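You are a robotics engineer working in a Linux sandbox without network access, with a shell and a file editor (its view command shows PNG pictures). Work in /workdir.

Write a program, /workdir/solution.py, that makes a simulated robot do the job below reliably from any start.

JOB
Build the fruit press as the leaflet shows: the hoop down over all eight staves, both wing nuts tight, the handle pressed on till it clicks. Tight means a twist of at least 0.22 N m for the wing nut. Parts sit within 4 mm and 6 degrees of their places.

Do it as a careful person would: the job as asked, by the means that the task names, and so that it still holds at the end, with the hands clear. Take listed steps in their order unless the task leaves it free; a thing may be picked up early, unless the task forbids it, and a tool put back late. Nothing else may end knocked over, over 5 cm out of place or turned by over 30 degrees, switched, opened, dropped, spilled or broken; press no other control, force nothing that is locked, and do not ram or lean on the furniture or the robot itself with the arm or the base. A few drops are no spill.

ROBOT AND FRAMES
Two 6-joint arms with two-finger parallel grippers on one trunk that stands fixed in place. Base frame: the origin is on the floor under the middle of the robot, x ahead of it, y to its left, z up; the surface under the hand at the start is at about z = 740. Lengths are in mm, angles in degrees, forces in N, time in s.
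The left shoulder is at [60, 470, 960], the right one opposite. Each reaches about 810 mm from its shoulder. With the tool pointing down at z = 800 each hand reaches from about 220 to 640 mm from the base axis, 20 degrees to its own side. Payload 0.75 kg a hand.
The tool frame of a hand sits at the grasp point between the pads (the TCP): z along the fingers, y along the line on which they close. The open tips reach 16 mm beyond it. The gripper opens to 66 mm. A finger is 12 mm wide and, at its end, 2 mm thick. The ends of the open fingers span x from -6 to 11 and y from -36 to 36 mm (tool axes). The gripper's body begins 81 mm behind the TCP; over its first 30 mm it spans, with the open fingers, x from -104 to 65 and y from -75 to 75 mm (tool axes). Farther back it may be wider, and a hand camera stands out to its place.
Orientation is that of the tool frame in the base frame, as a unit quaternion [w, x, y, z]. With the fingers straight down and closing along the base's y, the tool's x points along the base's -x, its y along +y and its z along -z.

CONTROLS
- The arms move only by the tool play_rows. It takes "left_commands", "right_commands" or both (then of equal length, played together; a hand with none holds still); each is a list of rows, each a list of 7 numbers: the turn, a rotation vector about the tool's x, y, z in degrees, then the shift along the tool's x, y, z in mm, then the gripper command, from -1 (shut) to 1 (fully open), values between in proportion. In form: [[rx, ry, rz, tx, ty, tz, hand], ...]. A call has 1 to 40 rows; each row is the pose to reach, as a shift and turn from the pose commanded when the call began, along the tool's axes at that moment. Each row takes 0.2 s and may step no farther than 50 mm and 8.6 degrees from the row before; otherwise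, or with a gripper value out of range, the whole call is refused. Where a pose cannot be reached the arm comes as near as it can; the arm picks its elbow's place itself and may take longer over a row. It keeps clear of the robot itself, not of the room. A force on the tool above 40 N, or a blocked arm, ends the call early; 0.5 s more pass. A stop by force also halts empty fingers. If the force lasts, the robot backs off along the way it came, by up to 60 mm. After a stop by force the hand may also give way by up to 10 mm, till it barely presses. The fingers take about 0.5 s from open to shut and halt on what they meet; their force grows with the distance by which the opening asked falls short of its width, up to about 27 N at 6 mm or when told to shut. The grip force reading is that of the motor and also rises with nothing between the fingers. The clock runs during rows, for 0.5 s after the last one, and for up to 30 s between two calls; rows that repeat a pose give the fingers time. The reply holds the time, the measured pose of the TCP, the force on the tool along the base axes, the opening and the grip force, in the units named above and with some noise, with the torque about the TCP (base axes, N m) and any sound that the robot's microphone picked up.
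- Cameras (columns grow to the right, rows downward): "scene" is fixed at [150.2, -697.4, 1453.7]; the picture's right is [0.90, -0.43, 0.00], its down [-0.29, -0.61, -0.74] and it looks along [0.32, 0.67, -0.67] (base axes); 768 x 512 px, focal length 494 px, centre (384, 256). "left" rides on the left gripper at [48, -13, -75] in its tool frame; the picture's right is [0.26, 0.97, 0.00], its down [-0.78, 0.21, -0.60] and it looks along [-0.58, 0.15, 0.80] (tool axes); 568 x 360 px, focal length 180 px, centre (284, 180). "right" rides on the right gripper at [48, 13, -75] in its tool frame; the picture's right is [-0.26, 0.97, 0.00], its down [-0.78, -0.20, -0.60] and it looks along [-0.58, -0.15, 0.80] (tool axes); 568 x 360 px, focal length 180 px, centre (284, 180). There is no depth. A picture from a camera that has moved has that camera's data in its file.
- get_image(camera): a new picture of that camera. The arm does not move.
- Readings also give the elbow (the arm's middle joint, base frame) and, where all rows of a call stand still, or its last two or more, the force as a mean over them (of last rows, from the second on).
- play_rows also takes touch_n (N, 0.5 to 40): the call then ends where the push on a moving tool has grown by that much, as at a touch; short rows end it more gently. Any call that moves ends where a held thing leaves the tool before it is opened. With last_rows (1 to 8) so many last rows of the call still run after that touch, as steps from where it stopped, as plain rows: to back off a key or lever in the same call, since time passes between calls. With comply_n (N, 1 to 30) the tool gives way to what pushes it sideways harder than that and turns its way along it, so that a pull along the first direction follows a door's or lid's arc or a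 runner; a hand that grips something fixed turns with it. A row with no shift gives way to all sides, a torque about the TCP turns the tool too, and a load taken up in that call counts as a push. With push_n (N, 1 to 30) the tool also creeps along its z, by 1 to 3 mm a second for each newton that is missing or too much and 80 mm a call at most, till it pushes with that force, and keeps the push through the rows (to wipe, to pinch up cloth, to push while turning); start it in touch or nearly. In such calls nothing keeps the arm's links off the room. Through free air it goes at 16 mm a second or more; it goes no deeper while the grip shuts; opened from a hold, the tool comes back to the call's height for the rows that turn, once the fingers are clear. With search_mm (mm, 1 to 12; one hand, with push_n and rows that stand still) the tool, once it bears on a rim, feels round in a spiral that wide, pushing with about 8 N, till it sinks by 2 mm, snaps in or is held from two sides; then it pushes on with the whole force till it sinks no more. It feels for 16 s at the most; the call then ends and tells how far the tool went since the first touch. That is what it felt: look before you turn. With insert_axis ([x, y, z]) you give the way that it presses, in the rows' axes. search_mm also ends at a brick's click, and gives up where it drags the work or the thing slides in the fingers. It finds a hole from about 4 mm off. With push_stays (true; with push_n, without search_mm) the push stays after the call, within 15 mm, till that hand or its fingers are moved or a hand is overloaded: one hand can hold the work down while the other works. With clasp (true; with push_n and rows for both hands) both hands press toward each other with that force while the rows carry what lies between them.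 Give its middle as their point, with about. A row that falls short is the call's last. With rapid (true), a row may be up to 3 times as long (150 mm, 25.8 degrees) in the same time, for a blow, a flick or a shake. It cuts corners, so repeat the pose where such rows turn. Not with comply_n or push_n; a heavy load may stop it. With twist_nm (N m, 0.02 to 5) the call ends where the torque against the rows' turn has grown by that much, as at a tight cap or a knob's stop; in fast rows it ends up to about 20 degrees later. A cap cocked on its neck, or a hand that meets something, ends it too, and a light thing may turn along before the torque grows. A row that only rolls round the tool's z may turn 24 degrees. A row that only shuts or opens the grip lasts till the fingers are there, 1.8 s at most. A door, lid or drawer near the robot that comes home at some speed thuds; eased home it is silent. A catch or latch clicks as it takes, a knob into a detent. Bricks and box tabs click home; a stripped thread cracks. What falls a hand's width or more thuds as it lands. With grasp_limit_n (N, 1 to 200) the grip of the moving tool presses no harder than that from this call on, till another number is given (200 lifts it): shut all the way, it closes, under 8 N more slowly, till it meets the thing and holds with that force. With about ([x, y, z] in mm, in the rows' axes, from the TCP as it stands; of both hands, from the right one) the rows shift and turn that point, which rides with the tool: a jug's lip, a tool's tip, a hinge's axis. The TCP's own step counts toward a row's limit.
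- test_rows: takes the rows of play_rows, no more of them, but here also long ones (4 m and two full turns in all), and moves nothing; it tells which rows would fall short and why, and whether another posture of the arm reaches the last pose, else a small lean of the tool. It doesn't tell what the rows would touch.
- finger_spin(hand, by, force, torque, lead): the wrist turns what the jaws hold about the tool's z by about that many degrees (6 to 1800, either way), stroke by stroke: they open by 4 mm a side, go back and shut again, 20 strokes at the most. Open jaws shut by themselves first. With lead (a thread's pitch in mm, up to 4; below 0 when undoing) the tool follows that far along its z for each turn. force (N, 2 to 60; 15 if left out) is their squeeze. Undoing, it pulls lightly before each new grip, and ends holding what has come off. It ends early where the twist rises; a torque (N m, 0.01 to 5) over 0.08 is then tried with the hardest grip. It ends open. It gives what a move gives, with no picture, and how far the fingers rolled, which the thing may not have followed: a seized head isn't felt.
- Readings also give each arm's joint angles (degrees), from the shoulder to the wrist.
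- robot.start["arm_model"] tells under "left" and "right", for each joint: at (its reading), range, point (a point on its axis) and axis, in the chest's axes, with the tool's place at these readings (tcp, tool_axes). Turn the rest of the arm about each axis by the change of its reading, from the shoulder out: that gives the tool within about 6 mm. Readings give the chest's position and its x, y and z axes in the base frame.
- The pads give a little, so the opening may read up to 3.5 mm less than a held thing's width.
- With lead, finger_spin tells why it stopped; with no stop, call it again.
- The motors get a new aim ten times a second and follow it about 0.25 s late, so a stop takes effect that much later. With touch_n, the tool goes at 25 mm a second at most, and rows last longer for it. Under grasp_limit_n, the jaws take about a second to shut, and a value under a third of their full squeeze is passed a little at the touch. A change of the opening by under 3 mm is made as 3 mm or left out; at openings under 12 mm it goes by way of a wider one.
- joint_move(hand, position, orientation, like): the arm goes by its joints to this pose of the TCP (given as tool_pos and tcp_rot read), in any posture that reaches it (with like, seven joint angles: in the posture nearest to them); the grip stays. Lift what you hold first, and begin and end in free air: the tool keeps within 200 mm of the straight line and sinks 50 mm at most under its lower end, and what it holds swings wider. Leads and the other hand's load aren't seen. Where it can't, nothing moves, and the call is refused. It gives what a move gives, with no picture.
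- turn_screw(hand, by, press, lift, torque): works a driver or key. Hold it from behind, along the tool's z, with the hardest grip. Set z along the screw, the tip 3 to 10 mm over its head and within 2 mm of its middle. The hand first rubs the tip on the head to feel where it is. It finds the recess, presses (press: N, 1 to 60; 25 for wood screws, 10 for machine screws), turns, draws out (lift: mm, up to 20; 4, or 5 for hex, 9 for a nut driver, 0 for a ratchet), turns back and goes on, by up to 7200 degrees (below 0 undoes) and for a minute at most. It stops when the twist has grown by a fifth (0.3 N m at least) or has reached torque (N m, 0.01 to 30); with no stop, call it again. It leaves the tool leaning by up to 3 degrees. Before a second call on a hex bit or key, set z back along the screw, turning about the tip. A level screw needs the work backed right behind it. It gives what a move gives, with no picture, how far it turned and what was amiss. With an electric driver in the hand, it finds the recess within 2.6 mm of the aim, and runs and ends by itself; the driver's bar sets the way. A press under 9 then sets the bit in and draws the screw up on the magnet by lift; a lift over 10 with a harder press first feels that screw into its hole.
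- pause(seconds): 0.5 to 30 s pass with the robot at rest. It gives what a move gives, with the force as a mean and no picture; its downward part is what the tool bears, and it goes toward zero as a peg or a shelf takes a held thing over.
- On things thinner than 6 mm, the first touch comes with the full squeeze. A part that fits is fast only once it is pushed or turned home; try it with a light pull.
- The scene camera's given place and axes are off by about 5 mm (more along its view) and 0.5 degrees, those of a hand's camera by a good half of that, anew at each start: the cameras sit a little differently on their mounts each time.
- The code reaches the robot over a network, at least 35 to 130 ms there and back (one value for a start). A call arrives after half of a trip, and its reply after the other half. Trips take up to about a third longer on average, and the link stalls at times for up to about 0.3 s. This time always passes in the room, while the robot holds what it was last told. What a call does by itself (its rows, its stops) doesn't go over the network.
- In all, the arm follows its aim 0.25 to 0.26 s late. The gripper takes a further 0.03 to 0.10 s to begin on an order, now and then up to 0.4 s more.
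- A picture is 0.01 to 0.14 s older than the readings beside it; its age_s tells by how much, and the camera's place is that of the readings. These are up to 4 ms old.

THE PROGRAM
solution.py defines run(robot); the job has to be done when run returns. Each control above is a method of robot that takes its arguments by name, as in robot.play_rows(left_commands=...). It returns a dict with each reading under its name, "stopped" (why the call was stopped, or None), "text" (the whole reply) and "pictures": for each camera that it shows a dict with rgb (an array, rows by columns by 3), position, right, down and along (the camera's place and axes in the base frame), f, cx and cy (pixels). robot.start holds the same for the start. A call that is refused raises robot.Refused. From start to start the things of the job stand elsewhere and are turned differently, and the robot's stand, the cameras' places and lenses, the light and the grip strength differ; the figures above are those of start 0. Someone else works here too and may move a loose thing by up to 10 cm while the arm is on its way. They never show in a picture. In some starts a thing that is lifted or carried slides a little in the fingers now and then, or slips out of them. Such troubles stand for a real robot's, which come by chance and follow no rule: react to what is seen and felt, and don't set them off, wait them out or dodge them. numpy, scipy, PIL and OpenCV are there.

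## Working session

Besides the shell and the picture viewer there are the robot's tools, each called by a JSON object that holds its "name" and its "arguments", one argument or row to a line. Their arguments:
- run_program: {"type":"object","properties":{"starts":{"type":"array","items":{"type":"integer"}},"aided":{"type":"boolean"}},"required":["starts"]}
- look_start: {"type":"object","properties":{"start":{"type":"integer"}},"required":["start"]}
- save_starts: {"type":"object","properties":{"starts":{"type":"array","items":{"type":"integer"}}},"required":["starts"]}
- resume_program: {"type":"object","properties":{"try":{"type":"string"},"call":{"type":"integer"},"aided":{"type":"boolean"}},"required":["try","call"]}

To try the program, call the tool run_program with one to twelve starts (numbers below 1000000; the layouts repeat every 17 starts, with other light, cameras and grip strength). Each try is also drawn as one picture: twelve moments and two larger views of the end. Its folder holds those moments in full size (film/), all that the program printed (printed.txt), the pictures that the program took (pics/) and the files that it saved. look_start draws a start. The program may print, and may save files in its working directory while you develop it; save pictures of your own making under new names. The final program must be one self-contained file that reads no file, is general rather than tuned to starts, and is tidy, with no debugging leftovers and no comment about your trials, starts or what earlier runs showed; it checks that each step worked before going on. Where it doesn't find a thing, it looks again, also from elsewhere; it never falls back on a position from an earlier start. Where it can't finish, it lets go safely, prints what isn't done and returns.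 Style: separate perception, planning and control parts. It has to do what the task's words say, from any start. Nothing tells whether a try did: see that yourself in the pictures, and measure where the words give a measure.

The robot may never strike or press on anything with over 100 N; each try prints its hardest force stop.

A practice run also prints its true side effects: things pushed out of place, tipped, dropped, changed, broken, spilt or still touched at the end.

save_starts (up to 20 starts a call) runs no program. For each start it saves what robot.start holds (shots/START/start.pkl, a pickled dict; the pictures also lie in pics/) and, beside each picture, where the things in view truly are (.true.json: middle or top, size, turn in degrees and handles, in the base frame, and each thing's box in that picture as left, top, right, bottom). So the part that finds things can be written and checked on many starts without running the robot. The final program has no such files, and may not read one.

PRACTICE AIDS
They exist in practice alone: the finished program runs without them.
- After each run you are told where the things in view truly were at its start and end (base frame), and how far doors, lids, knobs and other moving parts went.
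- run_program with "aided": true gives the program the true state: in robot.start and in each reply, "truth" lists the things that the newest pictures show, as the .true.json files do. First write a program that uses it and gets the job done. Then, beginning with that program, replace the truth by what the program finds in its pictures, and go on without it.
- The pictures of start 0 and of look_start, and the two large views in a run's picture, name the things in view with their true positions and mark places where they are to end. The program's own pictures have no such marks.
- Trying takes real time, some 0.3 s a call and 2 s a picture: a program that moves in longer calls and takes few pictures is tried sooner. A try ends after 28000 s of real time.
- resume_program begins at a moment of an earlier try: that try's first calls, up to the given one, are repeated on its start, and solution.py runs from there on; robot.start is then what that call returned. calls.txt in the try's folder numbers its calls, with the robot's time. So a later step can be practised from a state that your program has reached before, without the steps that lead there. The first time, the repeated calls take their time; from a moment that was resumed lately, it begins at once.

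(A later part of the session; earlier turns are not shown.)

```bash
cd /workdir && cat src/d_view.py src/e_track.py src/f_plan.py
```

```text
# =============================================================================
# Perception: pictures, and the fitting of shapes to them
# =============================================================================

def ramp(value, low, high):
    return np.clip((value - low) / (high - low), 0, 1)


def camera_of(picture):
    axes = np.c_[picture["right"], picture["down"], picture["along"]]
    return pose(Rotation.from_matrix(axes).as_matrix(), picture["position"])


def sample(image, pixels):
    pixels = pixels.astype(np.float32)
    return cv2.remap(image, pixels[..., 0], pixels[..., 1], cv2.INTER_LINEAR, borderMode=cv2.BORDER_REPLICATE)


class View:
    """One picture with its camera, its gradients and a map of each colour."""

    def __init__(self, picture, camera=None, tool=None, gap=None):
        self.camera = camera_of(picture) if camera is None else camera
        self.tool, self.gap = tool, gap
        self.f = picture["f"]
        self.middle = np.array([picture["cx"], picture["cy"]]) - 0.5
        self.rgb = np.asarray(picture["rgb"], np.float32)
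        self.size = self.rgb.shape[:2]
        smooth = cv2.GaussianBlur(self.rgb, (0, 0), 0.6)
        level = 45 + 0.5 * cv2.GaussianBlur(self.rgb.max(2), (0, 0), 2.0)[..., None]
        self.slopes = [cv2.Scharr(smooth, -1, dx, 1 - dx, scale=1 / 32) / level for dx in (1, 0)]
        self.hidden = np.zeros(self.size, np.uint8)
        if tool is not None:
            self.hide(fingers_at(tool, gap), 3)
        self.cues = self._colour_maps(smooth)

    def _colour_maps(self, smooth):
        rows, columns = np.mgrid[0:self.size[0]:4, 0:self.size[1]:4]
        spots = self.on_plane(np.stack([columns, rows], -1), TABLE_Z)
        colours = smooth[rows, columns]
        plain = (self.hidden[rows, columns] == 0) & (np.ptp(colours, axis=-1) < 0.4 * colours.max(-1))
        table = plain & (np.abs(spots[..., 0] - 460) < 200) & (np.abs(spots[..., 1]) < 560)
        chosen = colours[table if table.sum() > 200 else self.hidden[rows, columns] == 0]
        chosen = chosen[chosen.sum(1) >= np.percentile(chosen.sum(1), 35)]
        self.balanced = smooth / np.maximum(np.median(chosen, axis=0), 1)
        r, g, b = cv2.split(self.balanced.astype(np.float32))
        redness, yellowness = (r - g) / (r + g + 0.08), (g - b) / (g + b + 0.08)
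        yellow = ramp(yellowness, 0.09, 0.16) * ramp(redness, 0.30, 0.22) * ramp(r, 0.15, 0.25)
        return {"red": ramp(redness, 0.16, 0.28),
                "wood": yellow * ramp(redness, 0.01, 0.05),
                "brass": yellow * ramp(yellowness, 0.16, 0.30),
                "black": ramp(np.maximum(r, g), 0.62, 0.38) * ramp(redness, 0.3, 0.2)}

    def project(self, points):
        local = apply(inv(self.camera), points)
        return self.middle + self.f * local[..., :2] / np.maximum(local[..., 2:], 1.0)

    def rays(self, pixels):
        local = (np.asarray(pixels, float) - self.middle) / self.f
        return np.concatenate([local, np.ones_like(local[..., :1])], -1) @ self.camera[:3, :3].T

    def on_plane(self, pixels, z):
        rays = self.rays(pixels)
        return self.camera[:3, 3] + rays * (z - self.camera[2, 3]) / np.minimum(rays[..., 2:], -1e-3)

    def shows(self, pixels, margin=2):
        x, y = np.round(pixels).astype(int).T
        inside = (x >= margin) & (y >= margin) & (x < self.size[1] - margin) & (y < self.size[0] - margin)
        inside[inside] = self.hidden[y[inside], x[inside]] == 0
        return inside

    def mask(self, shape, place, colour=None):
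        """The pixels that a shape, or its bodies of one colour, would cover."""
        local = apply(inv(self.camera) @ place, shape.vertices)
        pixels = np.clip(self.project(apply(place, shape.vertices)), -2e4, 2e4)
        corners = local[shape.triangles]
        facing = (np.cross(corners[:, 1] - corners[:, 0], corners[:, 2] - corners[:, 0]) * corners[:, 0]).sum(1) < 0
        facing &= corners[..., 2].min(1) > 2
        if colour is not None:
            facing &= shape.triangle_tint == shape.colours.index(colour)
        image = np.zeros(self.size, np.uint8)
        for triangle in np.round(pixels[shape.triangles[facing]] * 16).astype(np.int32):
            cv2.fillConvexPoly(image, triangle, 1, shift=4)
        return image

    def hide(self, things, margin):
        """Leaves what lies behind these things out of all later fits."""
        for shape, place in things:
            self.hidden |= cv2.dilate(self.mask(shape, place), np.ones((2 * margin + 1,) * 2, np.uint8))


def blocked(points, corners):
    """Which points lie behind any of the triangles; all in the camera's frame."""
    normals = np.cross(corners[:, 1] - corners[:, 0], corners[:, 2] - corners[:, 0])
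    offsets = (normals * corners[:, 0]).sum(1)
    corners, normals, offsets = corners[offsets < 0], normals[offsets < 0], offsets[offsets < 0]
    rays = unit(points).astype(np.float32)
    within = np.ones((len(points), len(corners)), bool)
    for k in range(3):
        within &= rays @ np.cross(corners[:, k], corners[:, (k + 1) % 3]).astype(np.float32).T < 0
    ray, face = np.nonzero(within)
    reach = offsets[face] / np.minimum((rays[ray] * normals[face]).sum(1), -1e-9)
    result = np.zeros(len(points), bool)
    result[ray[reach < norm(points[ray], axis=1) - 0.8]] = True
    return result


class Outline:
    """The edge points of a shape that a view should show, and the edges found near them."""

    def __init__(self, view, shape, place, reach, others=()):
        self.view = view
        local = inv(view.camera) @ place
        points = apply(local, shape.points)
        facing = np.einsum("nkj,nj->nk", shape.normals @ local[:3, :3].T, unit(points))
        limb = (facing[:, 0] < 0) != (facing[:, 1] < 0)
        pixels = view.project(apply(place, shape.points))
        index = np.flatnonzero((limb | shape.sharp & (facing.min(1) < 0)) & (points[:, 2] > 15) & view.shows(pixels))
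        corners = np.vstack([apply(inv(view.camera) @ at, body.vertices)[body.triangles]
                             for body, at in [(shape, place), *others]])
        self.index = index = index[~blocked(points[index], corners)]
        self.points, self.pixels = shape.points[index], pixels[index]
        self.count = len(index)
        if not self.count:
            return
        steps = view.project(apply(place, self.points + 0.1 * shape.steps[index])) - self.pixels
        self.weight = np.minimum(norm(steps, axis=1) * 10 / 3.0, 1.0)
        self.across = unit(steps[:, ::-1] * (1, -1))
        offsets = np.arange(-reach - 2, reach + 3)
        line = self.pixels[:, None] + offsets[:, None] * self.across[:, None]
        self._find_edges(line, offsets)
        self._weigh_by_colour(line, shape, place, others)

    def _find_edges(self, line, offsets):
        slope_x, slope_y = (sample(slope, line) for slope in self.view.slopes)
        nx, ny = self.across[:, 0, None, None], self.across[:, 1, None, None]
        strength = norm(slope_x * nx + slope_y * ny, axis=2)
        straight = strength - 0.7 * norm(slope_y * nx - slope_x * ny, axis=2)
        before, here, after = strength[:, 1:-3], strength[:, 2:-2], strength[:, 3:-1]
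        peak = (here > before) & (here >= after) & (sample(self.view.hidden, line[:, 2:-2]) == 0)
        self.offsets = offsets[2:-2] + 0.5 * (after - before) / np.maximum(2 * here - before - after, 1e-6) * peak
        self.merit = peak * (0.7 * ramp(straight[:, 2:-2], 0.012, 0.05) + 0.3 * ramp(straight[:, 2:-2], 0.05, 0.2))

    def _weigh_by_colour(self, line, shape, place, others):
        """An edge counts for less where the colours beside it are not the expected ones."""
        self.border = np.zeros(self.count, bool)
        for tint, colour in enumerate(shape.colours):
            mine = shape.tint[self.index] == tint
            if colour not in self.view.cues or not mine.any():
                continue
            mask = self.view.mask(shape, place, colour)
            for body, at in others:
                if colour in body.colours:
                    mask |= self.view.mask(body, at, colour)
            cue = sample(self.view.cues[colour], line[mine])
            sides = [sample(mask, (self.pixels[mine] + s * self.across[mine])[:, None]) for s in (-2.0, 2.0)]
            for covered, seen in zip(sides, (cue[:, :-4], cue[:, 4:])):
                self.merit[mine] *= np.where(covered > 0, 0.15 + 0.85 * seen, 1 - 0.7 * seen)
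            self.border[mine] = (sides[0] != sides[1])[:, 0]

    def moved(self, place):
        return ((self.view.project(apply(place, self.points)) - self.pixels) * self.across).sum(1)

    def match(self, place, blur):
        """Each point's distance to the edges near it, and how much that counts."""
        gaps = self.offsets - self.moved(place)[:, None]
        shares = self.merit * np.exp(-0.5 * (gaps / blur) ** 2)
        total = shares.sum(1)
        return (shares * gaps).sum(1) / (total + 1e-9), total / (total + 0.15) * self.weight

    def jacobian(self, place):
        local = inv(self.view.camera) @ place
        points = apply(local, self.points)
        depth = np.maximum(points[:, 2:], 1.0)
        pull = np.c_[self.across, -(self.across * points[:, :2]).sum(1, keepdims=True) / depth] * self.view.f / depth
        pull = pull @ local[:3, :3]
        return np.c_[pull, np.radians(np.cross(self.points, pull))]


def spread(place, shifts, turns, frame=None):
    """The covariance of a pose's twist, from errors along and about the axes of a frame."""
    frame = pose(position=place[:3, 3]) if frame is None else frame
    local = inv(place) @ frame
    lever = np.radians(np.cross(local[:3, :3].T, -local[:3, 3]).T)
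    mapping = np.block([[local[:3, :3], lever], [np.zeros((3, 3)), local[:3, :3]]])
    mapping = mapping * np.r_[np.broadcast_to(shifts, 3), np.broadcast_to(turns, 3)]
    return mapping @ mapping.T + 1e-6 * np.eye(6)


class Fit:
    """A shape's pose as fitted to the edges in one or more views, held by a prior."""

    def __init__(self, views, shape, prior, covariance, others=(), start=None, blurs=(3.0, 1.6, 0.8)):
        self.place = prior if start is None else start
        self.support, self.seen, self.covariance = 0.0, 0.0, covariance
        stiffness = inv(covariance)
        for blur in blurs:
            outlines = [Outline(view, shape, self.place, int(2.5 * blur) + 1, others) for view in views]
            self.outlines = outlines = [outline for outline in outlines if outline.count > 3]
            if not outlines:
                return
            for share in (1.0, 1.0, 0.9, 0.8, 0.7, 0.7):
                normal, pull = stiffness.copy(), -stiffness @ twist(inv(prior) @ self.place)
                for outline in outlines:
                    gaps, weights = outline.match(self.place, blur * share)
                    weights = weights / max(blur, 1.0) ** 2 * np.where(outline.border, 1.0, min(1.0, 1 / blur))
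                    jacobian = outline.jacobian(self.place)
                    normal += jacobian.T @ (jacobian * weights[:, None])
                    pull += jacobian.T @ (gaps * weights)
                self.place = self.place @ untwist(np.linalg.solve(normal, pull))
        self.covariance = inv(normal)
        self.seen = sum(outline.weight.sum() for outline in outlines)
        self.support = sum(outline.match(self.place, 0.7)[1].sum() for outline in outlines) / self.seen


def slide_match(view, shape, place, reach, colour):
    """Slides a shape's patch of one colour over the picture; gives the best pose and its score."""
    mask = view.mask(shape, place, colour)
    if mask.sum() < 12:
        return place, -1.0
    width = int(np.clip(0.2 * np.sqrt(mask.sum()), 2, 7))
    template = mask * 2.0 - cv2.dilate(mask, np.ones((2 * width + 1,) * 2, np.uint8))
    x, y, w, h = cv2.boundingRect((template != 0).astype(np.uint8))
    evidence = np.pad((2 * view.cues[colour] - 1) * (view.hidden == 0), reach).astype(np.float32)
    patch = template[y:y + h, x:x + w].astype(np.float32)
    scores = cv2.matchTemplate(evidence[y:y + h + 2 * reach, x:x + w + 2 * reach], patch, cv2.TM_CCORR)
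    steps = np.arange(-reach, reach + 1) / reach
    scores = scores / np.abs(patch).sum() - 0.03 * (steps[:, None] ** 2 + steps ** 2)
    row, column = np.unravel_index(scores.argmax(), scores.shape)
    pixel = np.array([columns.mean(), rows.mean()])
    old, new = unit(view.rays(np.array([pixel, pixel + (column - reach, row - reach)])))
    distance = norm(apply(place, shape.centre) - view.camera[:3, 3])
    return shift(*(new - old) * distance) @ place, scores.max()



def nearby(thing, things, reach=260.0):
    return [(item.shape, item.place) for item in things if item is not thing and norm(item.centre - thing.centre) < reach]


def best_fit(view, shape, prior, covariance, others, starts, blurs, enough):
    """Fits from one start after another, till a fit is good enough."""
    best = None
    for start in starts:
        fit = Fit([view], shape, prior, covariance, others, start, blurs)
        if best is None or fit.support > best.support:
            best = fit
        if best.support > enough:
            break
    return best


def scattered(place, covariance, count):
    steps = np.random.default_rng(0).multivariate_normal(np.zeros(6), covariance, count)
    return [place] + [place @ untwist(step) for step in steps]


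def track(view, thing, others, shifts=1.5, turns=0.4):
    """Fits a thing near where it is taken to be; the hand's own pose may be off by so much."""
    prior = thing.levelled()
    centre = shift(*thing.centre)
    covariance = (spread(prior, shifts, turns, view.tool)
                  + spread(prior, (thing.doubt, thing.doubt, 0), (0, 0, 60 * thing.doubt / thing.shape.radius), centre))
    scale = view.f / norm(thing.centre - view.camera[:3, 3])
    reach = scale * np.hypot(thing.doubt, shifts)
    starts = scattered(thing.place, covariance, 4)
    if reach > 4 and thing.colour in view.cues:
        starts.insert(0, slide_match(view, thing.shape, thing.place, int(3 * reach), thing.colour)[0])
    blurs = [blur for blur in (7.0, 4.5) if blur < 1.3 * reach] + [2.8, 1.6, 0.9]
    return best_fit(view, thing.shape, prior, covariance, others, starts, blurs, 0.62)


def track_held(view, thing, grasp, held):
    """Fits a thing in the fingers.  held is its pose in the tool's frame, as last seen."""
    prior = view.tool @ inv(grasp.tool)
    covariance = spread(prior, (3.0, 0.6, 3.0), (1.5, 4.0, 2.5), view.tool @ shift(3, 0, 8))
    starts = [view.tool @ held] + scattered(prior, covariance, 5)
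    return best_fit(view, thing.shape, prior, covariance, (), starts, (4.5, 2.8, 1.6, 0.9), 0.62)


# =============================================================================
# Planning: clearances, grasps, routes, and where to draw the foot
# =============================================================================

TRAVEL_MARGIN = 22.0
STAND = np.array([(x, y, z) for x in (150, 185) for y in range(-600, 601, 15) for z in (745, 765, 785)], float)


def cloud_of(things):
    return np.vstack([STAND] + [apply(thing.place, thing.shape.cloud) for thing in things])


def arm_clearance(hand, joints, solid, cloud, limit):
    forearm = elbow_of(hand, joints) @ rot_y(joints[2] - CRANK)
    return min(solid.clearance(forward(hand, joints), cloud, limit), FOREARM_SOLID.clearance(forearm, cloud, limit))


def posture_cost(hand, tools):
    """How awkward the worst of these poses is for the arm; infinite if one is out of reach."""
    reach = max(stretch(hand, tool) for tool in tools)
    if reach > FULL_REACH - 3:
        return np.inf
    joints = np.array([inverse(hand, tool) for tool in tools])
    if not all(allowed(row + way * 2) for row in joints for way in (-1, 1)):
        return np.inf
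    strains = [(reach - 555) / 25, (40 - joints[:, 4].min()) / 12, (np.abs(joints[:, 5]).max() - 130) / 30,
               np.abs(joints[:, 3]).max() / 70, angle_between(tools[0][:3, 2], -UP) / 60]
    return (np.maximum(strains, 0) ** 2).sum()


class Stance:
    """The hand at a part where it is taken or left: whether it fits there, and how wide it may open."""

    def __init__(self, hand, grasp, place, lift):
        self.hand, self.grasp, self.place = hand, grasp, place
        self.tool = place @ grasp.tool
        self.tools = [self.tool, shift(z=lift) @ self.tool, self.tool @ shift(z=-25), self.tool @ shift(z=-55)]
        self.cost = posture_cost(hand, self.tools)
        self.opening = None

    def check(self, around, own):
        """Adds the cost of tight room, among the things around and at the part itself."""
        whole = np.vstack([around, apply(self.place, own)])
        joints = [inverse(self.hand, tool) for tool in self.tools]
        shut = gripper_solid(self.hand, round(self.grasp.width))
        carried = arm_clearance(self.hand, joints[1], shut, around, 8)
        best = np.inf
        for spare in (24, 16, 10):
            opening = min(round(self.grasp.width) + spare, 66)
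            solid = gripper_solid(self.hand, opening)
            room = min([carried] + [arm_clearance(self.hand, joints[k], solid, whole, 8) for k in (0, 2, 3)])
            cost = ((8 - room) / 3) ** 2 if room > 1.0 else np.inf
            if cost < best:
                best, self.opening = cost, opening
            if room >= 8 or carried <= 1.0:
                break
        self.cost += best
        return self


def best_stance(hand, grasp, places, lift, around, own):
    """The cheapest stance for any of the places, which come with a cost each; None if there is none."""
    stances = []
    for place, cost in places:
        stances.append(Stance(hand, grasp, place, lift))
        stances[-1].cost += cost
    best, bound = None, np.inf
    for stance in sorted(stances, key=lambda stance: stance.cost):
        if stance.cost >= bound:
            break
        if stance.check(around, own).cost < bound:
            best, bound = stance, stance.cost
    return best


class Transfer:
    """One hand takes a thing at one stance and leaves it at another."""

    def __init__(self, take, leave):
        self.take, self.leave, self.hand, self.grasp = take, leave, take.hand, take.grasp
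        self.cost = take.cost + leave.cost + take.grasp.cost


def plan_transfer(thing, goals, others, lift, hands=HANDS, grasps=None):
    """The cheapest way to bring a thing to one of the goals, each a pose with a cost; None if there is none."""
    around, own = cloud_of(others), thing.shape.cloud
    starts = [(thing.place @ same, 0.0) for same in thing.kind.symmetry]
    best = None
    for grasp in sorted(grasps or thing.kind.grasps, key=lambda grasp: grasp.cost):
        for hand in hands:
            if best and grasp.cost >= best.cost:
                return best
            take = best_stance(hand, grasp, starts, 30, around, own)
            leave = take and best_stance(hand, grasp, goals, lift, around, own)
            if leave and (best is None or Transfer(take, leave).cost < best.cost):
                best = Transfer(take, leave)
    return best


def alike(kind, place):
    return [(place @ same, 0.0) for same in kind.symmetry]


def sweep(first, second, step=1.5):
    count = int(np.abs((second - first) * (1, 1, 1, 0.6, 0.6, 0.4)).max() / step) + 1
    return [first + (second - first) * (k + 1) / count for k in range(count)]


def plan_route(hand, start, goal, solid, cloud, widening):
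    """Postures from start to goal that keep clear of the cloud, the more so the farther from the ends; or None."""
    ends = [(forward(hand, joints)[:3, 3], arm_clearance(hand, joints, solid, cloud, TRAVEL_MARGIN))
            for joints in (start, goal)]
    known = {}

    def clear(joints):
        point = forward(hand, joints)[:3, 3]
        margin = min([TRAVEL_MARGIN] + [room - 3 + widening * max(0, norm(point - end) - 25) for end, room in ends])
        return arm_clearance(hand, joints, solid, cloud, TRAVEL_MARGIN + 1) >= margin

    def free(first, second):
        key = (first.tobytes(), second.tobytes())
        if key not in known:
            steps = sweep(first, second)
            known[key] = all(clear(joints) for joints in steps[len(steps) // 2::6] + steps)
        return known[key]

    def exits(joints):
        tool = forward(hand, joints)
        moves = [shift(z=50) @ tool, shift(z=100) @ tool, tool @ shift(z=-70)]
        if ends[joints is goal][1] < 8:
            moves += [shift(*side[:2, 0] * 30, 20) @ tool for side in turns(8)]
        straight = [inverse(hand, moved) for moved in moves if reachable(hand, moved)]
        ways = [[joints]] + [[joints, lifted] for lifted in straight]
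        return ways + [way + [raised] for way in ways for angle in (9, 18, 30)
                       for raised in [np.clip(way[-1] + (0, -angle, 0, 0, angle, 0), *JOINT_RANGE.T)]]

    def length(route):
        return sum(norm((b - a) * (1, 1, 1, 0.4, 0.4, 0.2)) + 2 for a, b in zip(route, route[1:]))

    for out, back in sorted(itertools.product(exits(start), exits(goal)), key=lambda two: length(two[0] + two[1][::-1])):
        if all(free(*leg) for leg in [*zip(out, out[1:]), *zip(back, back[1:]), (out[-1], back[-1])]):
            return out[1:] + back[::-1]
    return None


def handy_places(thing, hand, others, keep_out, rest):
    """Free places on the table, with a cost each, from which a hand can take a thing with ease."""
    spots = np.array([(x, y) for x in range(300, 521, 20) for y in range(-500, 501, 20)], float)
    size = norm((apply(rest, thing.shape.vertices) - apply(rest, thing.shape.centre))[:, :2], axis=1).max()
    room = distance_map(np.vstack([cloud_of(others)[:, :2], keep_out]))[cells_of(spots)] - size
    reach = norm(spots - SHOULDER[hand][:2], axis=1)
    cost = ((np.maximum(70 - room, 0) / 20) ** 2 + (np.maximum(np.abs(reach - 420) - 70, 0) / 35) ** 2
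            + norm(spots - thing.centre[:2], axis=1) / 300)
    cost[(room < 20) | (reach > 560) | (spots[:, 0] - size < 265)] = np.inf
    places = []
    while len(places) < 25 and np.isfinite(cost.min()):
        spot = spots[cost.argmin()]
        for yaw in (0, 35, -35, 70, -70):
            place = on_table(*spot, heading(spot - SHOULDER[hand][:2]) - 90 + yaw) @ rest
            places.append((shift(*(spot - apply(place, thing.shape.centre)[:2])) @ place, cost.min() + (yaw / 25) ** 2))
        cost[norm(spots - spot, axis=1) < 75] = np.inf
    return places


FOOTPRINT = np.array([(0, 0, 86), (100, 0, 20), (-100, 0, 20), (0, -102, 14),
                      *[(x, y, 16) for x in (-70, 70) for y in (-70, 70)]], float)
GRID_CORNER, GRID_SIZE, GRID_STEP = np.array([100.0, -700.0]), (200, 350), 4.0


def cells_of(points):
    cells = np.round((points[..., :2] - GRID_CORNER) / GRID_STEP).astype(int)
    return np.clip(cells[..., 0], 0, GRID_SIZE[0] - 1), np.clip(cells[..., 1], 0, GRID_SIZE[1] - 1)


def distance_map(points):
    """How far each spot of the table is from the nearest of the points, seen from above."""
    free = np.ones(GRID_SIZE, np.uint8)
    free[cells_of(points)] = 0
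    return cv2.distanceTransform(free, cv2.DIST_L2, 5) * GRID_STEP


def planar(place):
    return np.array([place[0, 3], place[1, 3], heading(place[:2, 0])])


def spots_on_foot(states, local):
    """Where points of the foot lie for each of its states (x, y, yaw)."""
    spots = (states[..., :1] + 1j * states[..., 1:2]
             + np.exp(1j * np.radians(states[..., 2:])) * (local[:, 0] + 1j * local[:, 1]))
    return np.stack([spots.real, spots.imag], -1)


def foot_room(states, distances):
    return (distances[cells_of(spots_on_foot(states, FOOTPRINT))] - FOOTPRINT[:, 2]).min(-1)


def station_cost(states, stave_hand):
    """How badly the foot stands for the work: both posts have to be in reach from straight above."""
    posts = spots_on_foot(states, np.array([(POST_X, 0), (-POST_X, 0)]))
    post_reach = np.minimum(*[norm(posts - SHOULDER[hand][:2], axis=-1) for hand in HANDS])
    cost = ((np.maximum(post_reach - 520, 0) / 12) ** 2).sum(-1) + (np.maximum(355 - states[..., 0], 0) / 8) ** 2
    for hand in HANDS:
        cost += (np.maximum(norm(states[..., :2] - SHOULDER[hand][:2], axis=-1) - 555, 0) / 25) ** 2
    toward = SHOULDER[stave_hand][:2] - states[..., :2]
    askew = wrap(np.degrees(np.arctan2(toward[..., 1], toward[..., 0])) - states[..., 2], 180)
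    return cost + (np.maximum(np.abs(askew) - 10, 0) / 25) ** 2


def drawn(states, angles, ways, count):
    """The foot's states, 10 mm apart, as its rim is pinched at these angles and drawn these ways."""
    path = [states + 0.0 * np.stack([angles + ways] * 3, -1)]
    for _ in range(count):
        radial = np.radians(path[-1][..., 2] + angles)
        spin = 10 * np.sin(np.radians(ways) - radial) * RIM_RADIUS / (RIM_RADIUS ** 2 + 100.0 ** 2)
        path.append(path[-1] + np.stack([10 * np.cos(np.radians(ways)) + spin * RIM_RADIUS * np.sin(radial),
                                         10 * np.sin(np.radians(ways)) - spin * RIM_RADIUS * np.cos(radial),
                                         np.degrees(spin)], -1))
    return np.stack(path, -2)


def rim_grasps(place, angle, hand):
    """Pinches on the foot's rim, leaning toward the shoulder."""
    for lean, yaw in itertools.product((0, 8, 16, 24), (90, -90)):
        grasp = Grasp("rim", (0, 0, 0), angle + yaw, 6, 0, 0, (lean / 12) ** 2)
        spot = rot_z(angle) @ shift(RIM_RADIUS, 0, RIM_TOP - 8)
        away = rot_z(heading((place @ spot)[:3, 3] - SHOULDER[hand]) - planar(place)[2])
        grasp.tool = shift(*spot[:3, 3]) @ away @ rot_y(-lean) @ inv(away) @ grasp.tool
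        yield grasp


def best_rim_stance(foot, angle, around):
    stances = [best_stance(hand, grasp, [(foot.place, grasp.cost)], 0, around, foot.shape.cloud)
               for hand in HANDS for grasp in rim_grasps(foot.place, angle, hand)]
    return min(filter(None, stances), key=lambda stance: stance.cost, default=None)


def plan_draw(foot, others, stave_hand):
    """The best next pull on the foot: its stance, the states on the way, and the things that lie in it; or None."""
    state = planar(foot.place)
    fixed = cloud_of([thing for thing in others if thing.kind.name in ("rack", "stave")])
    stances = {angle: best_rim_stance(foot, angle, fixed) for angle in range(0, 360, 10)}
    angles = np.array([angle for angle, stance in stances.items() if stance])
    if not len(angles):
        return None
    paths = drawn(state, angles[:, None], np.arange(0, 360, 4.0), 30)
    cost = station_cost(paths, stave_hand)
    gain_needed = cost[0, 0, 0] - 1.5
    cost += 0.03 * np.arange(31) + 0.15 * np.array([stances[angle].cost for angle in angles])[:, None, None]
    room = foot_room(paths, distance_map(fixed))
    cost[np.minimum.accumulate(room, -1) < min(25, room[0, 0, 0] - 2)] = np.inf
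    touched = {}
    for thing in others:
        if thing.kind.name not in ("rack", "stave"):
            room = foot_room(paths, distance_map(apply(thing.place, thing.shape.cloud)))
            touched[thing] = np.minimum.accumulate(room, -1) < min(28, room[0, 0, 0] - 2)
            cost += touched[thing] * {"nut": 0.0, "disc": 0.3}.get(thing.kind.name, 2.0)
    row, way, count = np.unravel_index(cost.argmin(), cost.shape)
    if count == 0 or station_cost(paths[row, way, count], stave_hand) > gain_needed:
        return None
    return stances[angles[row]], paths[row, way, :count + 1], [
        thing for thing, hit in touched.items() if hit[row, way, count]]
```

```bash
cd /workdir && cat src/h_control.py src/j_job.py dev/devtools.py dev/world.py dev/e8.py dev/show.py dev/build.sh
```

```text
# =============================================================================
# Control: the arms, the grippers and the cameras
# =============================================================================

class Trouble(Exception):
    """A step did not go as it should."""


class Stopped(Trouble):
    """A move ended early."""


def tool_of(reply, hand):
    w, x, y, z = reply[hand + "_tcp_rot"]
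    return pose(Rotation.from_quat([x, y, z, w]).as_matrix(), reply[hand + "_tool_pos"])


def true_tool(hand, joints, errors):
    """Where the tool is at these readings, given the errors of the joints, the stand and the tool."""
    return shift(*errors[6:9]) @ forward(hand, joints + errors[:6]) @ shift(*errors[9:])


class Arm:
    """One arm.  Poses are true ones, as far as the errors of its readings are known."""

    def __init__(self, robot, hand):
        self.robot, self.hand = robot, hand
        self.errors, self.lead = np.zeros(12), np.zeros(6)
        self.read(robot.start)
        self.aim, self.opening, self.load = self.joints, 66.0, None
        self.grasp = self.held = self.mount = self.given_mount = None

    @property
    def tool(self):
        return true_tool(self.hand, self.joints, self.errors)

    def joints_for(self, tool):
        return inverse(self.hand, shift(*-self.errors[6:9]) @ tool @ shift(*-self.errors[9:])) - self.errors[:6]

    def read(self, reply):
        self.reply, self.joints = reply, inverse(self.hand, tool_of(reply, self.hand))
        self.gap = max(reply[self.hand + "_finger_gap"], 0.0)
        self.force = np.array(reply[self.hand + "_contact_force"])

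    def call(self, name, **arguments):
        try:
            self.read(getattr(self.robot, name)(**arguments))
        except self.robot.Refused as refusal:
            raise Trouble(f"{name} was refused: {refusal}") from refusal
        return self.reply

    def jump(self, joints):
        """Goes to a posture by the robot's own joint move, after which its aim is known exactly."""
        tool = forward(self.hand, joints)
        x, y, z, w = Rotation.from_matrix(tool[:3, :3]).as_quat().tolist()
        self.call("joint_move", hand=self.hand, position=tool[:3, 3].tolist(), orientation=[w, x, y, z])
        self.aim, self.lead = joints, np.zeros(6)

    def play(self, aims, **options):
        """Runs through the aims, one a row."""
        while aims:
            start, rows = inv(forward(self.hand, self.aim)), []
            for aim in aims[:40]:
                change = twist(start @ forward(self.hand, aim))
                if rows and norm(change[3:]) > 172:
                    break
                rows.append([*change[3:].tolist(), *change[:3].tolist(), self.opening / 33.0 - 1])
            reply = self.call("play_rows", **{self.hand + "_commands": rows}, **options)
            if reply["stopped"] or "out of reach" in reply["text"]:
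                self.aim, self.lead = self.joints, np.zeros(6)
                raise Stopped(reply["stopped"] or "a pose was out of reach")
            self.aim, aims = aims[len(rows) - 1], aims[len(rows):]

    def follow(self, postures, stride=36.0, **options):
        """Runs through the postures on straight lines of the joints."""
        aims, last = [], self.aim
        for posture in postures:
            for count in itertools.count(1):
                leg = [last + (posture - last) * k / count for k in range(count + 1)]
                tools = [forward(self.hand, joints) for joints in leg]
                steps = np.array([twist(inv(a) @ b) for a, b in zip(tools, tools[1:])])
                if norm(steps[:, :3], axis=1).max() < stride and norm(steps[:, 3:], axis=1).max() < 8.2:
                    break
            aims, last = aims + leg[1:], posture
        self.play(aims, **options)

    def step(self, target, gain=0.7, stride=12.0, **options):
        """Goes straight to a pose; the aim leads by what the joints have lagged so far."""
        wanted, start = self.joints_for(target), true_tool(self.hand, self.aim - self.lead, self.errors)
        count = int(norm(target[:3, 3] - start[:3, 3]) / 25) + 1
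        line = [self.joints_for(between(start, target, (k + 1) / count)) + self.lead for k in range(count)]
        self.follow([np.maximum(aim, (-999, -999, CRANK + 6, -999, 5, -999)) for aim in line], stride, **options)
        self.lead = np.clip(self.lead + gain * (wanted - self.joints), -MOST_LEAD, MOST_LEAD)

    def miss(self, target, point):
        return apply(self.tool, point) - apply(target, point)

    def settle(self, target, point=FINGERTIP, across=1.0, upward=2.0, tries=5):
        """Steps to a pose till a point of the tool is as near to its place as asked."""
        for _ in range(tries):
            self.step(target)
            miss = self.miss(target, point)
            if norm(miss[:2]) < across and abs(miss[2]) < upward:
                return True
        return False

    def ease(self):
        """Aims nearly where the arm is, so that it neither creeps nor presses."""
        self.lead = np.clip(0.3 * (self.aim - self.joints), -0.25, 0.25) + SAG
        self.follow([self.joints + self.lead])

    def grip(self, opening, **options):
        self.opening = float(np.clip(opening, 0, 66))
        self.play([self.aim] * 2, **options)
        return self.gap

    def look(self):
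        picture = self.robot.get_image(camera=self.hand)["pictures"][self.hand]
        self.joints = inverse(self.hand, camera_of(picture) @ inv(self.given_mount))
        view = View(picture, self.tool @ self.mount, self.tool, self.gap)
        view.joints = self.joints
        return view

    def find_mount(self):
        """Finds where the camera truly sits, from the fingers in its first picture."""
        view, tool = View(self.robot.start["pictures"][self.hand]), tool_of(self.robot.start, self.hand)
        self.given_mount = inv(tool) @ view.camera
        fit = Fit([view], jaws_shape(self.gap), tool, spread(tool, (2.5, 2.5, 4), 0.3, view.camera),
                  blurs=(10, 7, 5, 3, 2, 1, 1))
        self.mount = inv(fit.place) @ view.camera
        return fit.support


MOST_LEAD = np.array([1.2, 3.0, 2.5, 2.5, 2.0, 2.0])
SAG = np.array([0.0, -0.2, -0.2, 0.0, 0.0, 0.0])


# =============================================================================
# The job
# =============================================================================

def fit_errors(sightings, foot):
    """The errors of both arms' readings and the foot's pose, from sightings of the foot in the tools' frames."""
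    doubts = np.tile([0.7, 0.7, 0.7, 2.5, 2.0, 2.5, 4, 4, 4, 1.5, 1.5, 1.5], 2)

    def residuals(x):
        errors = dict(zip(HANDS, x[:24].reshape(2, 12)))
        misses = [twist(inv(true_tool(hand, joints, errors[hand])) @ on_table(*x[24:]) @ inv(seen))
                  for hand, joints, seen in sightings]
        return np.r_[(np.array(misses) / (1, 1, 1, 0.2, 0.2, 0.2)).ravel(), x[:24] / doubts]

    x = least_squares(residuals, np.r_[np.zeros(24), planar(foot)], loss="soft_l1", f_scale=2.0).x
    return dict(zip(HANDS, x[:24].reshape(2, 12))), on_table(*x[24:])


def parked(hand):
    return outward(hand, (235, -SENSE[hand] * 440, 1090))


def overlooking(hand, point, target, roll=0.0):
    """The tool at a point, turned so that the target lies in the clear part of its picture."""
    sight = np.asarray(target, float) - point
    slope = angle_between(sight, -UP)
    tools = [shift(*point) @ rot_z(heading(sight)) @ rot_y(-min(slope - 18, 35) + 0) @ POINTING_DOWN @ rot_z(roll)]
    return tools[0]


class Hands:
    """Takes and leaves things with either arm, and keeps track of where they are."""

    def __init__(self, robot):
        self.robot = robot
        self.arms = {hand: Arm(robot, hand) for hand in HANDS}
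        self.things = []

    def of_kind(self, name):
        return [thing for thing in self.things if thing.kind.name == name]

    def others(self, thing):
        return [item for item in self.things if item is not thing]

    def travel(self, arm, target):
        idle = self.arms[other(arm.hand)]
        if norm(idle.tool[:3, 3] - parked(idle.hand)[:3, 3]) > 40:
            self.go(idle, parked(idle.hand))
        self.go(arm, target)

    def go(self, arm, target):
        blocks = gripper_blocks(arm.hand, arm.gap if arm.load else arm.opening)
        if arm.load:
            blocks += [(placed(arm.held, block), 0.0) for block in arm.load.shape.boxes]
        start, goal, cloud = inverse(arm.hand, arm.tool), inverse(arm.hand, target), cloud_of(self.others(arm.load))
        for widening in (0.12, 0.04, 0.0):
            route = plan_route(arm.hand, start, goal, Solid(blocks), cloud, widening)
            if route:
                break
        else:
            raise Trouble("there is no clear way")
        postures = [arm.joints_for(forward(arm.hand, joints)) for joints in route]
        arm.lead = SAG.copy()
        arm.follow([posture + SAG for posture in postures])
        arm.lead += 0.7 * (postures[-1] - arm.joints)

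    def observe(self, view, thing, arm, **doubts):
        """Corrects a thing's place, and that of all that sits in it, from a view."""
        group = [item for item in self.things if item.seat is thing]
        fit = track(view, thing, nearby(thing, self.others(arm.load)), **doubts)
        if fit.support > 0.4:
            change = fit.place @ inv(thing.place)
            for item in [thing, *group]:
                item.place = change @ item.place
            thing.doubt = 1.5
        return fit

    def take(self, thing, stance, lift=30.0):
        arm, grasp = self.arms[stance.hand], stance.grasp
        same = min(thing.kind.symmetry, key=lambda same: norm(turn_of(inv(thing.place @ same) @ stance.place)))
        thing.place, thing.rest = thing.place @ same, thing.rest @ same
        arm.opening = stance.opening
        self.travel(arm, thing.place @ grasp.tool @ shift(z=-55))
        for back in (55, 25):
            if back < 55:
                arm.settle(thing.place @ grasp.tool @ shift(z=-back), across=2.5, upward=5, tries=2)
            if self.observe(arm.look(), thing, arm).support < 0.4:
                raise Trouble(f"the {thing.kind.name} is not where it was")
        arm.settle(thing.place @ grasp.tool @ shift(z=-10), across=2.0, upward=4, tries=3)
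        arm.settle(thing.place @ grasp.tool, across=1.5, upward=1.5)
        arm.ease()
        gap = arm.grip(0)
        if not -4.5 < gap - grasp.width < 4:
            raise Trouble(f"the fingers did not get the {thing.kind.name}")
        arm.load, arm.grasp, arm.held = thing, grasp, inv(arm.tool) @ thing.place
        if lift:
            thing.seat = None
            tool = arm.tool
            arm.lead = SAG + (0, -0.8, 0, 0, 0, 0)
            arm.step(shift(z=lift) @ tool)

    def sight(self, arm, base):
        """Looks at the held thing and at the base that it is to go on."""
        view = arm.look()
        fit = track_held(view, arm.load, arm.grasp, arm.held)
        if fit.support > 0.4:
            arm.held = inv(view.tool) @ fit.place
        view.hide([(arm.load.shape, view.tool @ arm.held)], 2)
        if base:
            self.observe(view, base, arm)

    def lower(self, arm, goal, top, bottom, point):
        """Lowers the held thing from one height over its goal to another; false if it meets something."""
        point = apply(arm.held, point)
        for height in np.linspace(top, bottom, int((top - bottom) / 3.5) + 2)[1:]:
            arm.step(shift(z=height) @ goal @ inv(arm.held), gain=0.5)
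        target, stalls = shift(z=bottom) @ goal @ inv(arm.held), 0
        while arm.miss(target, point)[2] > 2.0 and stalls < 3:
            before = arm.miss(target, point)[2]
            arm.step(target, gain=0.5)
            stalls += before - arm.miss(target, point)[2] < 0.7
        return stalls < 3

    def leave(self, thing, stance, base, entry, lift, point=(0, 0, 0)):
        """Sets the held thing down.  Its last millimetres, from the height of entry, are guided by the base."""
        arm = self.arms[stance.hand]
        local = inv(base.place) @ stance.place if base else stance.place

        def goal():
            return base.place @ local if base else local

        def hover(height, **limits):
            arm.settle(shift(z=height) @ goal() @ inv(arm.held), apply(arm.held, point), **limits)

        self.travel(arm, shift(z=lift) @ goal() @ inv(arm.held))
        self.sight(arm, base)
        for attempt in range(4):
            hover(entry + 8, across=1.5, upward=3, tries=4)
            self.sight(arm, base)
            hover(entry + 4, across=0.9, upward=2.5, tries=4)
            if self.lower(arm, goal(), entry + 4, max(entry - 5, 0), point):
                break
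            self.sight(arm, base)
            arm.lead = SAG + (0, -0.8, 0, 0, 0, 0)
        else:
            raise Trouble(f"the {thing.kind.name} does not go in")
        if entry > 5:
            arm.step(shift(z=-3) @ goal() @ inv(arm.held), gain=0, stride=4)
        thing.place, thing.seat, thing.doubt = goal(), base, 1.5
        thing.rest = local if base else shift(*-local[:2, 3], -TABLE_Z) @ local
        self.release(arm, stance.opening)

    def release(self, arm, opening):
        arm.ease()
        arm.grip(opening)
        arm.load = None
        tool = arm.tool
        arm.lead = SAG + (0, -0.8, 0, 0, 0, 0)
        arm.step(tool @ shift(z=-22))
        arm.step(tool @ shift(z=-55), stride=30)

    def draw(self, foot, stance, path):
        """Draws the foot along a path of its states."""
        arm = self.arms[stance.hand]
        self.take(foot, stance, lift=0)
        tools = [on_table(*state) @ inv(on_table(*path[0])) @ arm.tool for state in path]
        points, lead = np.array([apply(tool, FINGERTIP) for tool in tools]), np.zeros(3)
        way = unit(points[-1] - points[0])
        for _ in range(2 * len(path) + 12):
            here = apply(arm.tool, FINGERTIP)
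            index = int(norm(points - here, axis=1).argmin())
            left = (points[-1] - here) @ way
            if left < 3:
                break
            miss = points[index] - here
            lead = lead + 0.4 * (miss - way * (miss @ way))
            if -arm.force @ way < 29:
                lead = lead + way * (4 if getattr(self, "sliding", False) else 8)
            arm.lead = SAG.copy()
            arm.step(shift(*lead) @ tools[index], gain=0, stride=8)
        foot.place, foot.doubt = on_table(*path[index]), 8.0
        arm.step(arm.tool, gain=0)
        self.release(arm, stance.opening)
        self.observe(arm.look(), foot, arm)

import pickle, time, os, glob
np.set_printoptions(precision=1, suppress=True, linewidth=200)
exec(open('/workdir/dev/world.py').read())
class Spy:
    """Wraps the robot: logs every call, keeps the newest truth."""
    def __init__(s, robot):
        global SPY; SPY=s
        s.r=robot; s.start=robot.start; s.Refused=robot.Refused; s.log=[]; s.truth=robot.start.get('truth'); s.n=0; s.out=open('log.txt','w')
    def __getattr__(s, name):
        def f(**k):
            r=getattr(s.r,name)(**k); s.n+=1
            if 'truth' in r: s.truth=r['truth']
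            extra=[l for l in r['text'].split('\n') if not re.match(r'(left|right)_|chest|t:|taken|(left|right) joints allow|stops so far|every row',l)]
            if extra: log('   #',name,extra)
            return r
        return f
def log(*a):
    print(SPY.n,*[round(float(x),2) if isinstance(x,(float,np.floating)) else x for x in a],file=SPY.out,flush=True)
def say(*a):
    log(*a); print(SPY.n,*[round(float(x),2) if isinstance(x,(float,np.floating)) else x for x in a],flush=True)
def keep(view,name,**k):
    pickle.dump(dict(rgb=view.rgb.astype(np.uint8),camera=view.camera,tool=view.tool,gap=view.gap,f=view.f,middle=view.middle,**k),open(name+'.view','wb'))
def tpose(t,off=(0,0)): return on_table(*t['centre'][:2],t['yaw'])@shift(*off)
def thing_(L,name): return [t for t in L if t['name']==name]
def pack(things): return [(t.kind.name,t.place,t.rest,t.doubt,things.index(t.seat) if t.seat else None) for t in things]
def unpack(P):
    T=[Thing(*p[:4]) for p in P]
    for t,p in zip(T,P): t.seat=T[p[4]] if p[4] is not None else None
    return T
def shape_name(s): return [k for k in KINDS if KINDS[k].shape is s][0]
_track,_held=track,track_held
def track(view,thing,others,**k):
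    t0=time.process_time(); f=_track(view,thing,others,**k)
    log('track',thing.kind.name,f.support,int(f.seen),'moved',apply(f.place,thing.shape.centre)-thing.centre,turn_of(f.place@inv(thing.place)),time.process_time()-t0)
    keep(view,f'{SPY.n:04d}_{thing.kind.name}',kind=thing.kind.name,prior=thing.place,rest=thing.rest,doubt=thing.doubt,place=f.place,others=[(shape_name(s),p) for s,p in others],hidden=np.packbits(view.hidden),truth=SPY.truth); return f
def track_held(view,thing,grasp,held):
    f=_held(view,thing,grasp,held)
    log('held',thing.kind.name,f.support,int(f.seen),twist(inv(view.tool)@f.place@grasp.tool))
    keep(view,f'{SPY.n:04d}_held_{thing.kind.name}',kind=thing.kind.name,prior=view.tool@held,grasp=grasp.tool,place=f.place,others=[],truth=SPY.truth); return f
_step=Arm.step
def step(self,target,*a,**k):
    _step(self,target,*a,**k)
    p=apply(self.held,(0,0,0)) if self.load else FINGERTIP
    log('  step to',apply(target,p),'miss',self.miss(target,p),'F',self.force,'gap',self.gap)
Arm.step=step
def checkpoint(H,name):
    for h in HANDS: a=H.arms[h]
    H.arms['left'].call('pause',seconds=.5)
    pickle.dump(dict(things=pack(H.things),arms={h:{k:getattr(a,k) for k in('errors','lead','aim','opening','mount','given_mount')} for h,a in H.arms.items()},t=H.arms['left'].reply['t'],n=SPY.n),open(f'ckpt_{name}.pkl','wb'))
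    say('checkpoint',name)
def restore(H,robot):
    if robot.start['t']<1: return None
    F=[f for f in glob.glob('/workdir/runs/*/ckpt_*.pkl') for d in [pickle.load(open(f,'rb'))] if abs(d['t']-robot.start['t'])<.06]
    f=sorted(F)[-1]; d=pickle.load(open(f,'rb')); H.things=unpack(d['things']); SPY.n=d['n']
    for h,a in H.arms.items(): a.__dict__.update(d['arms'][h])
    say('restored',f); return f.split('ckpt_')[1][:-4]
def tr(name,near=None):
    L=[t for t in SPY.truth if NAMES.get(t['name'])==name]
    if near is not None: L=sorted(L,key=lambda t:norm(t['centre']-near))[:1]
    return [(t['centre'],t['yaw'],t['tilt']) for t in L]
NAMES={'press foot':'foot','strainer disc':'disc','stave':'stave','hoop':'hoop','press head':'head','wing nut':'nut','press handle':'handle','stave rack':'rack'}
LYING_NUT=shift(0,11,9)@rot_x(90)
def true_place(t):
    k=NAMES[t['name']]; z=t['foot_top_z'][0]-TABLE_Z
    rest=shift(z=z) if z>1 else np.eye(4)
    if k=='nut' and t['tilt']>60: rest=LYING_NUT
    return on_table(*t['centre'][:2],t['yaw'])@(shift(0,13.5) if k=='foot' else rest),rest
def world_from_truth(L):
    return [Thing(NAMES[t['name']],*true_place(t)) for t in sorted(L,key=lambda t:t['name']!='press foot') if t['name'] in NAMES]
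def calibrate(H):
    foot=H.things[0]; sightings=[]
    for h,a in H.arms.items():
        a.find_mount(); a.jump(inverse(h,parked(h)))
    for h,a in H.arms.items():
        s=-SENSE[h]; a.opening=66
        for point,roll in (((300,s*330,1060),0),((480,s*270,1050),25),((330,s*110,1050),-30),((290,s*20,1000),20)):
            T=overlooking(h,point,foot.centre-(0,0,60),roll)
            if not reachable(h,T): say('unreachable',point); continue
            H.travel(a,T); v=a.look(); foot.doubt=3
            f=track(v,foot,nearby(foot,H.things),shifts=4,turns=3)
            if f.support>.5: sightings.append((h,v.joints,inv(v.tool)@f.place))
    E,foot.place=fit_errors(sightings,foot.place)
    for h in HANDS: H.arms[h].errors=E[h]; say(h,E[h])
    say('foot',planar(foot.place),tr('foot'))
def move(H,t,goals,base,entry,lift,**k):
    p=plan_transfer(t,goals,H.others(t),lift,**k)
    if not p: return False
    say('transfer',t.kind.name,p.hand,p.grasp.name,p.grasp.lean,p.cost,p.take.opening,p.leave.opening)
    H.take(t,p.take); H.leave(t,p.leave,base,entry,lift)
    a=H.arms[p.hand]; v=a.look(); f=track(v,t,nearby(t,H.things)); say('left',t.kind.name,f.support,t.centre,tr(t.kind.name,t.centre),tr('foot')); return True
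def run(robot):
    robot=Spy(robot); H=Hands(robot); at=restore(H,robot)
    if not at:
        H.things=world_from_truth(robot.truth); calibrate(H); checkpoint(H,'cal'); at='cal'
    foot=H.things[0]
    if at=='cal':
        ko=np.array([(x,y) for x in range(250,600,10) for y in range(-150,150,10)])
        for t,h in zip(sorted(H.of_kind('nut'),key=lambda t:t.centre[1]),('right','left')):
            for i in range(2):
                if move(H,t,[(p@s,c) for p,c in handy_places(t,h,H.others(t),ko,np.eye(4)) for s in turns(2)],None,0,30): break
                move(H,t,[(p@s,c) for p,c in handy_places(t,h,H.others(t),ko,LYING_NUT) for s in turns(2)],None,0,30)
        checkpoint(H,'nuts'); at='nuts'
    if at=='nuts':
        for i in range(3):
            p=plan_draw(foot,H.others(foot),'left')
            if not p: break
            say('draw',p[0].hand,p[1][-1],[t.kind.name for t in p[2]]); H.draw(foot,*p[:2]); say(planar(foot.place),tr('foot'))
        checkpoint(H,'drawn'); at='drawn'
    if at=='drawn':
        t=H.of_kind('disc')[0]; move(H,t,alike(t.kind,foot.place@shift(z=FLOOR_Z)),foot,16,35)
        checkpoint(H,'disc'); at='disc'
    if at=='disc':
        P=[foot.place@rot_z(45*k-90)@shift(0,POCKET_RADIUS,FLOOR_Z) for k in range(8)]
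        far=lambda k:-norm(P[k][:3,3]-SHOULDER['left'])
        for k in sorted((0,2,4,6),key=far)+sorted((1,3,5,7),key=far):
            for t in sorted([t for t in H.of_kind('stave') if t.seat is None],key=lambda t:-norm(t.centre-SHOULDER['left'])):
                if move(H,t,alike(t.kind,foot.place@rot_z(45*k-90)@shift(0,POCKET_RADIUS,FLOOR_Z)),foot,16,35): break
            else: say('no plan',k)
        checkpoint(H,'staves')
"""show.py run cols pattern... : overlays of saved fits"""
from calib import *
def rundir(r): return sorted(glob.glob(f'/workdir/runs/{r}*'))[-1]
if __name__=='__main__':
    d=rundir(sys.argv[1]); cols=int(sys.argv[2]); ims=[]
    for pat in sys.argv[3:]:
        full=pat.endswith('!'); pat=pat.rstrip('!')
        for f in sorted(glob.glob(f'{d}/{pat}*.view')):
            v=loadview(f); D=v.d
            if 'hidden' in D: v.hidden=np.unpackbits(D['hidden'])[:v.hidden.size].reshape(v.size)
            W=1500//cols
            im=draw(v,[(KINDS[D['kind']].shape,D['place'])] if 'kind' in D else [],others=[(KINDS[k].shape,p) for k,p in D.get('others',[])],maxw=(W,W*.75),pad=25,box=(0,0,v.size[1],v.size[0]) if full else None)
            cv2.putText(im,os.path.basename(f)[:-5],(3,14),0,.5,(255,255,0),1); ims.append(im)
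    tile(ims,cols)
#!/bin/bash
# build.sh [extra files...] -> solution.py
cd /workdir; cat src/*.py "$@" > solution.py; python3 -c "import ast;ast.parse(open('solution.py').read())" && wc -l solution.py
```

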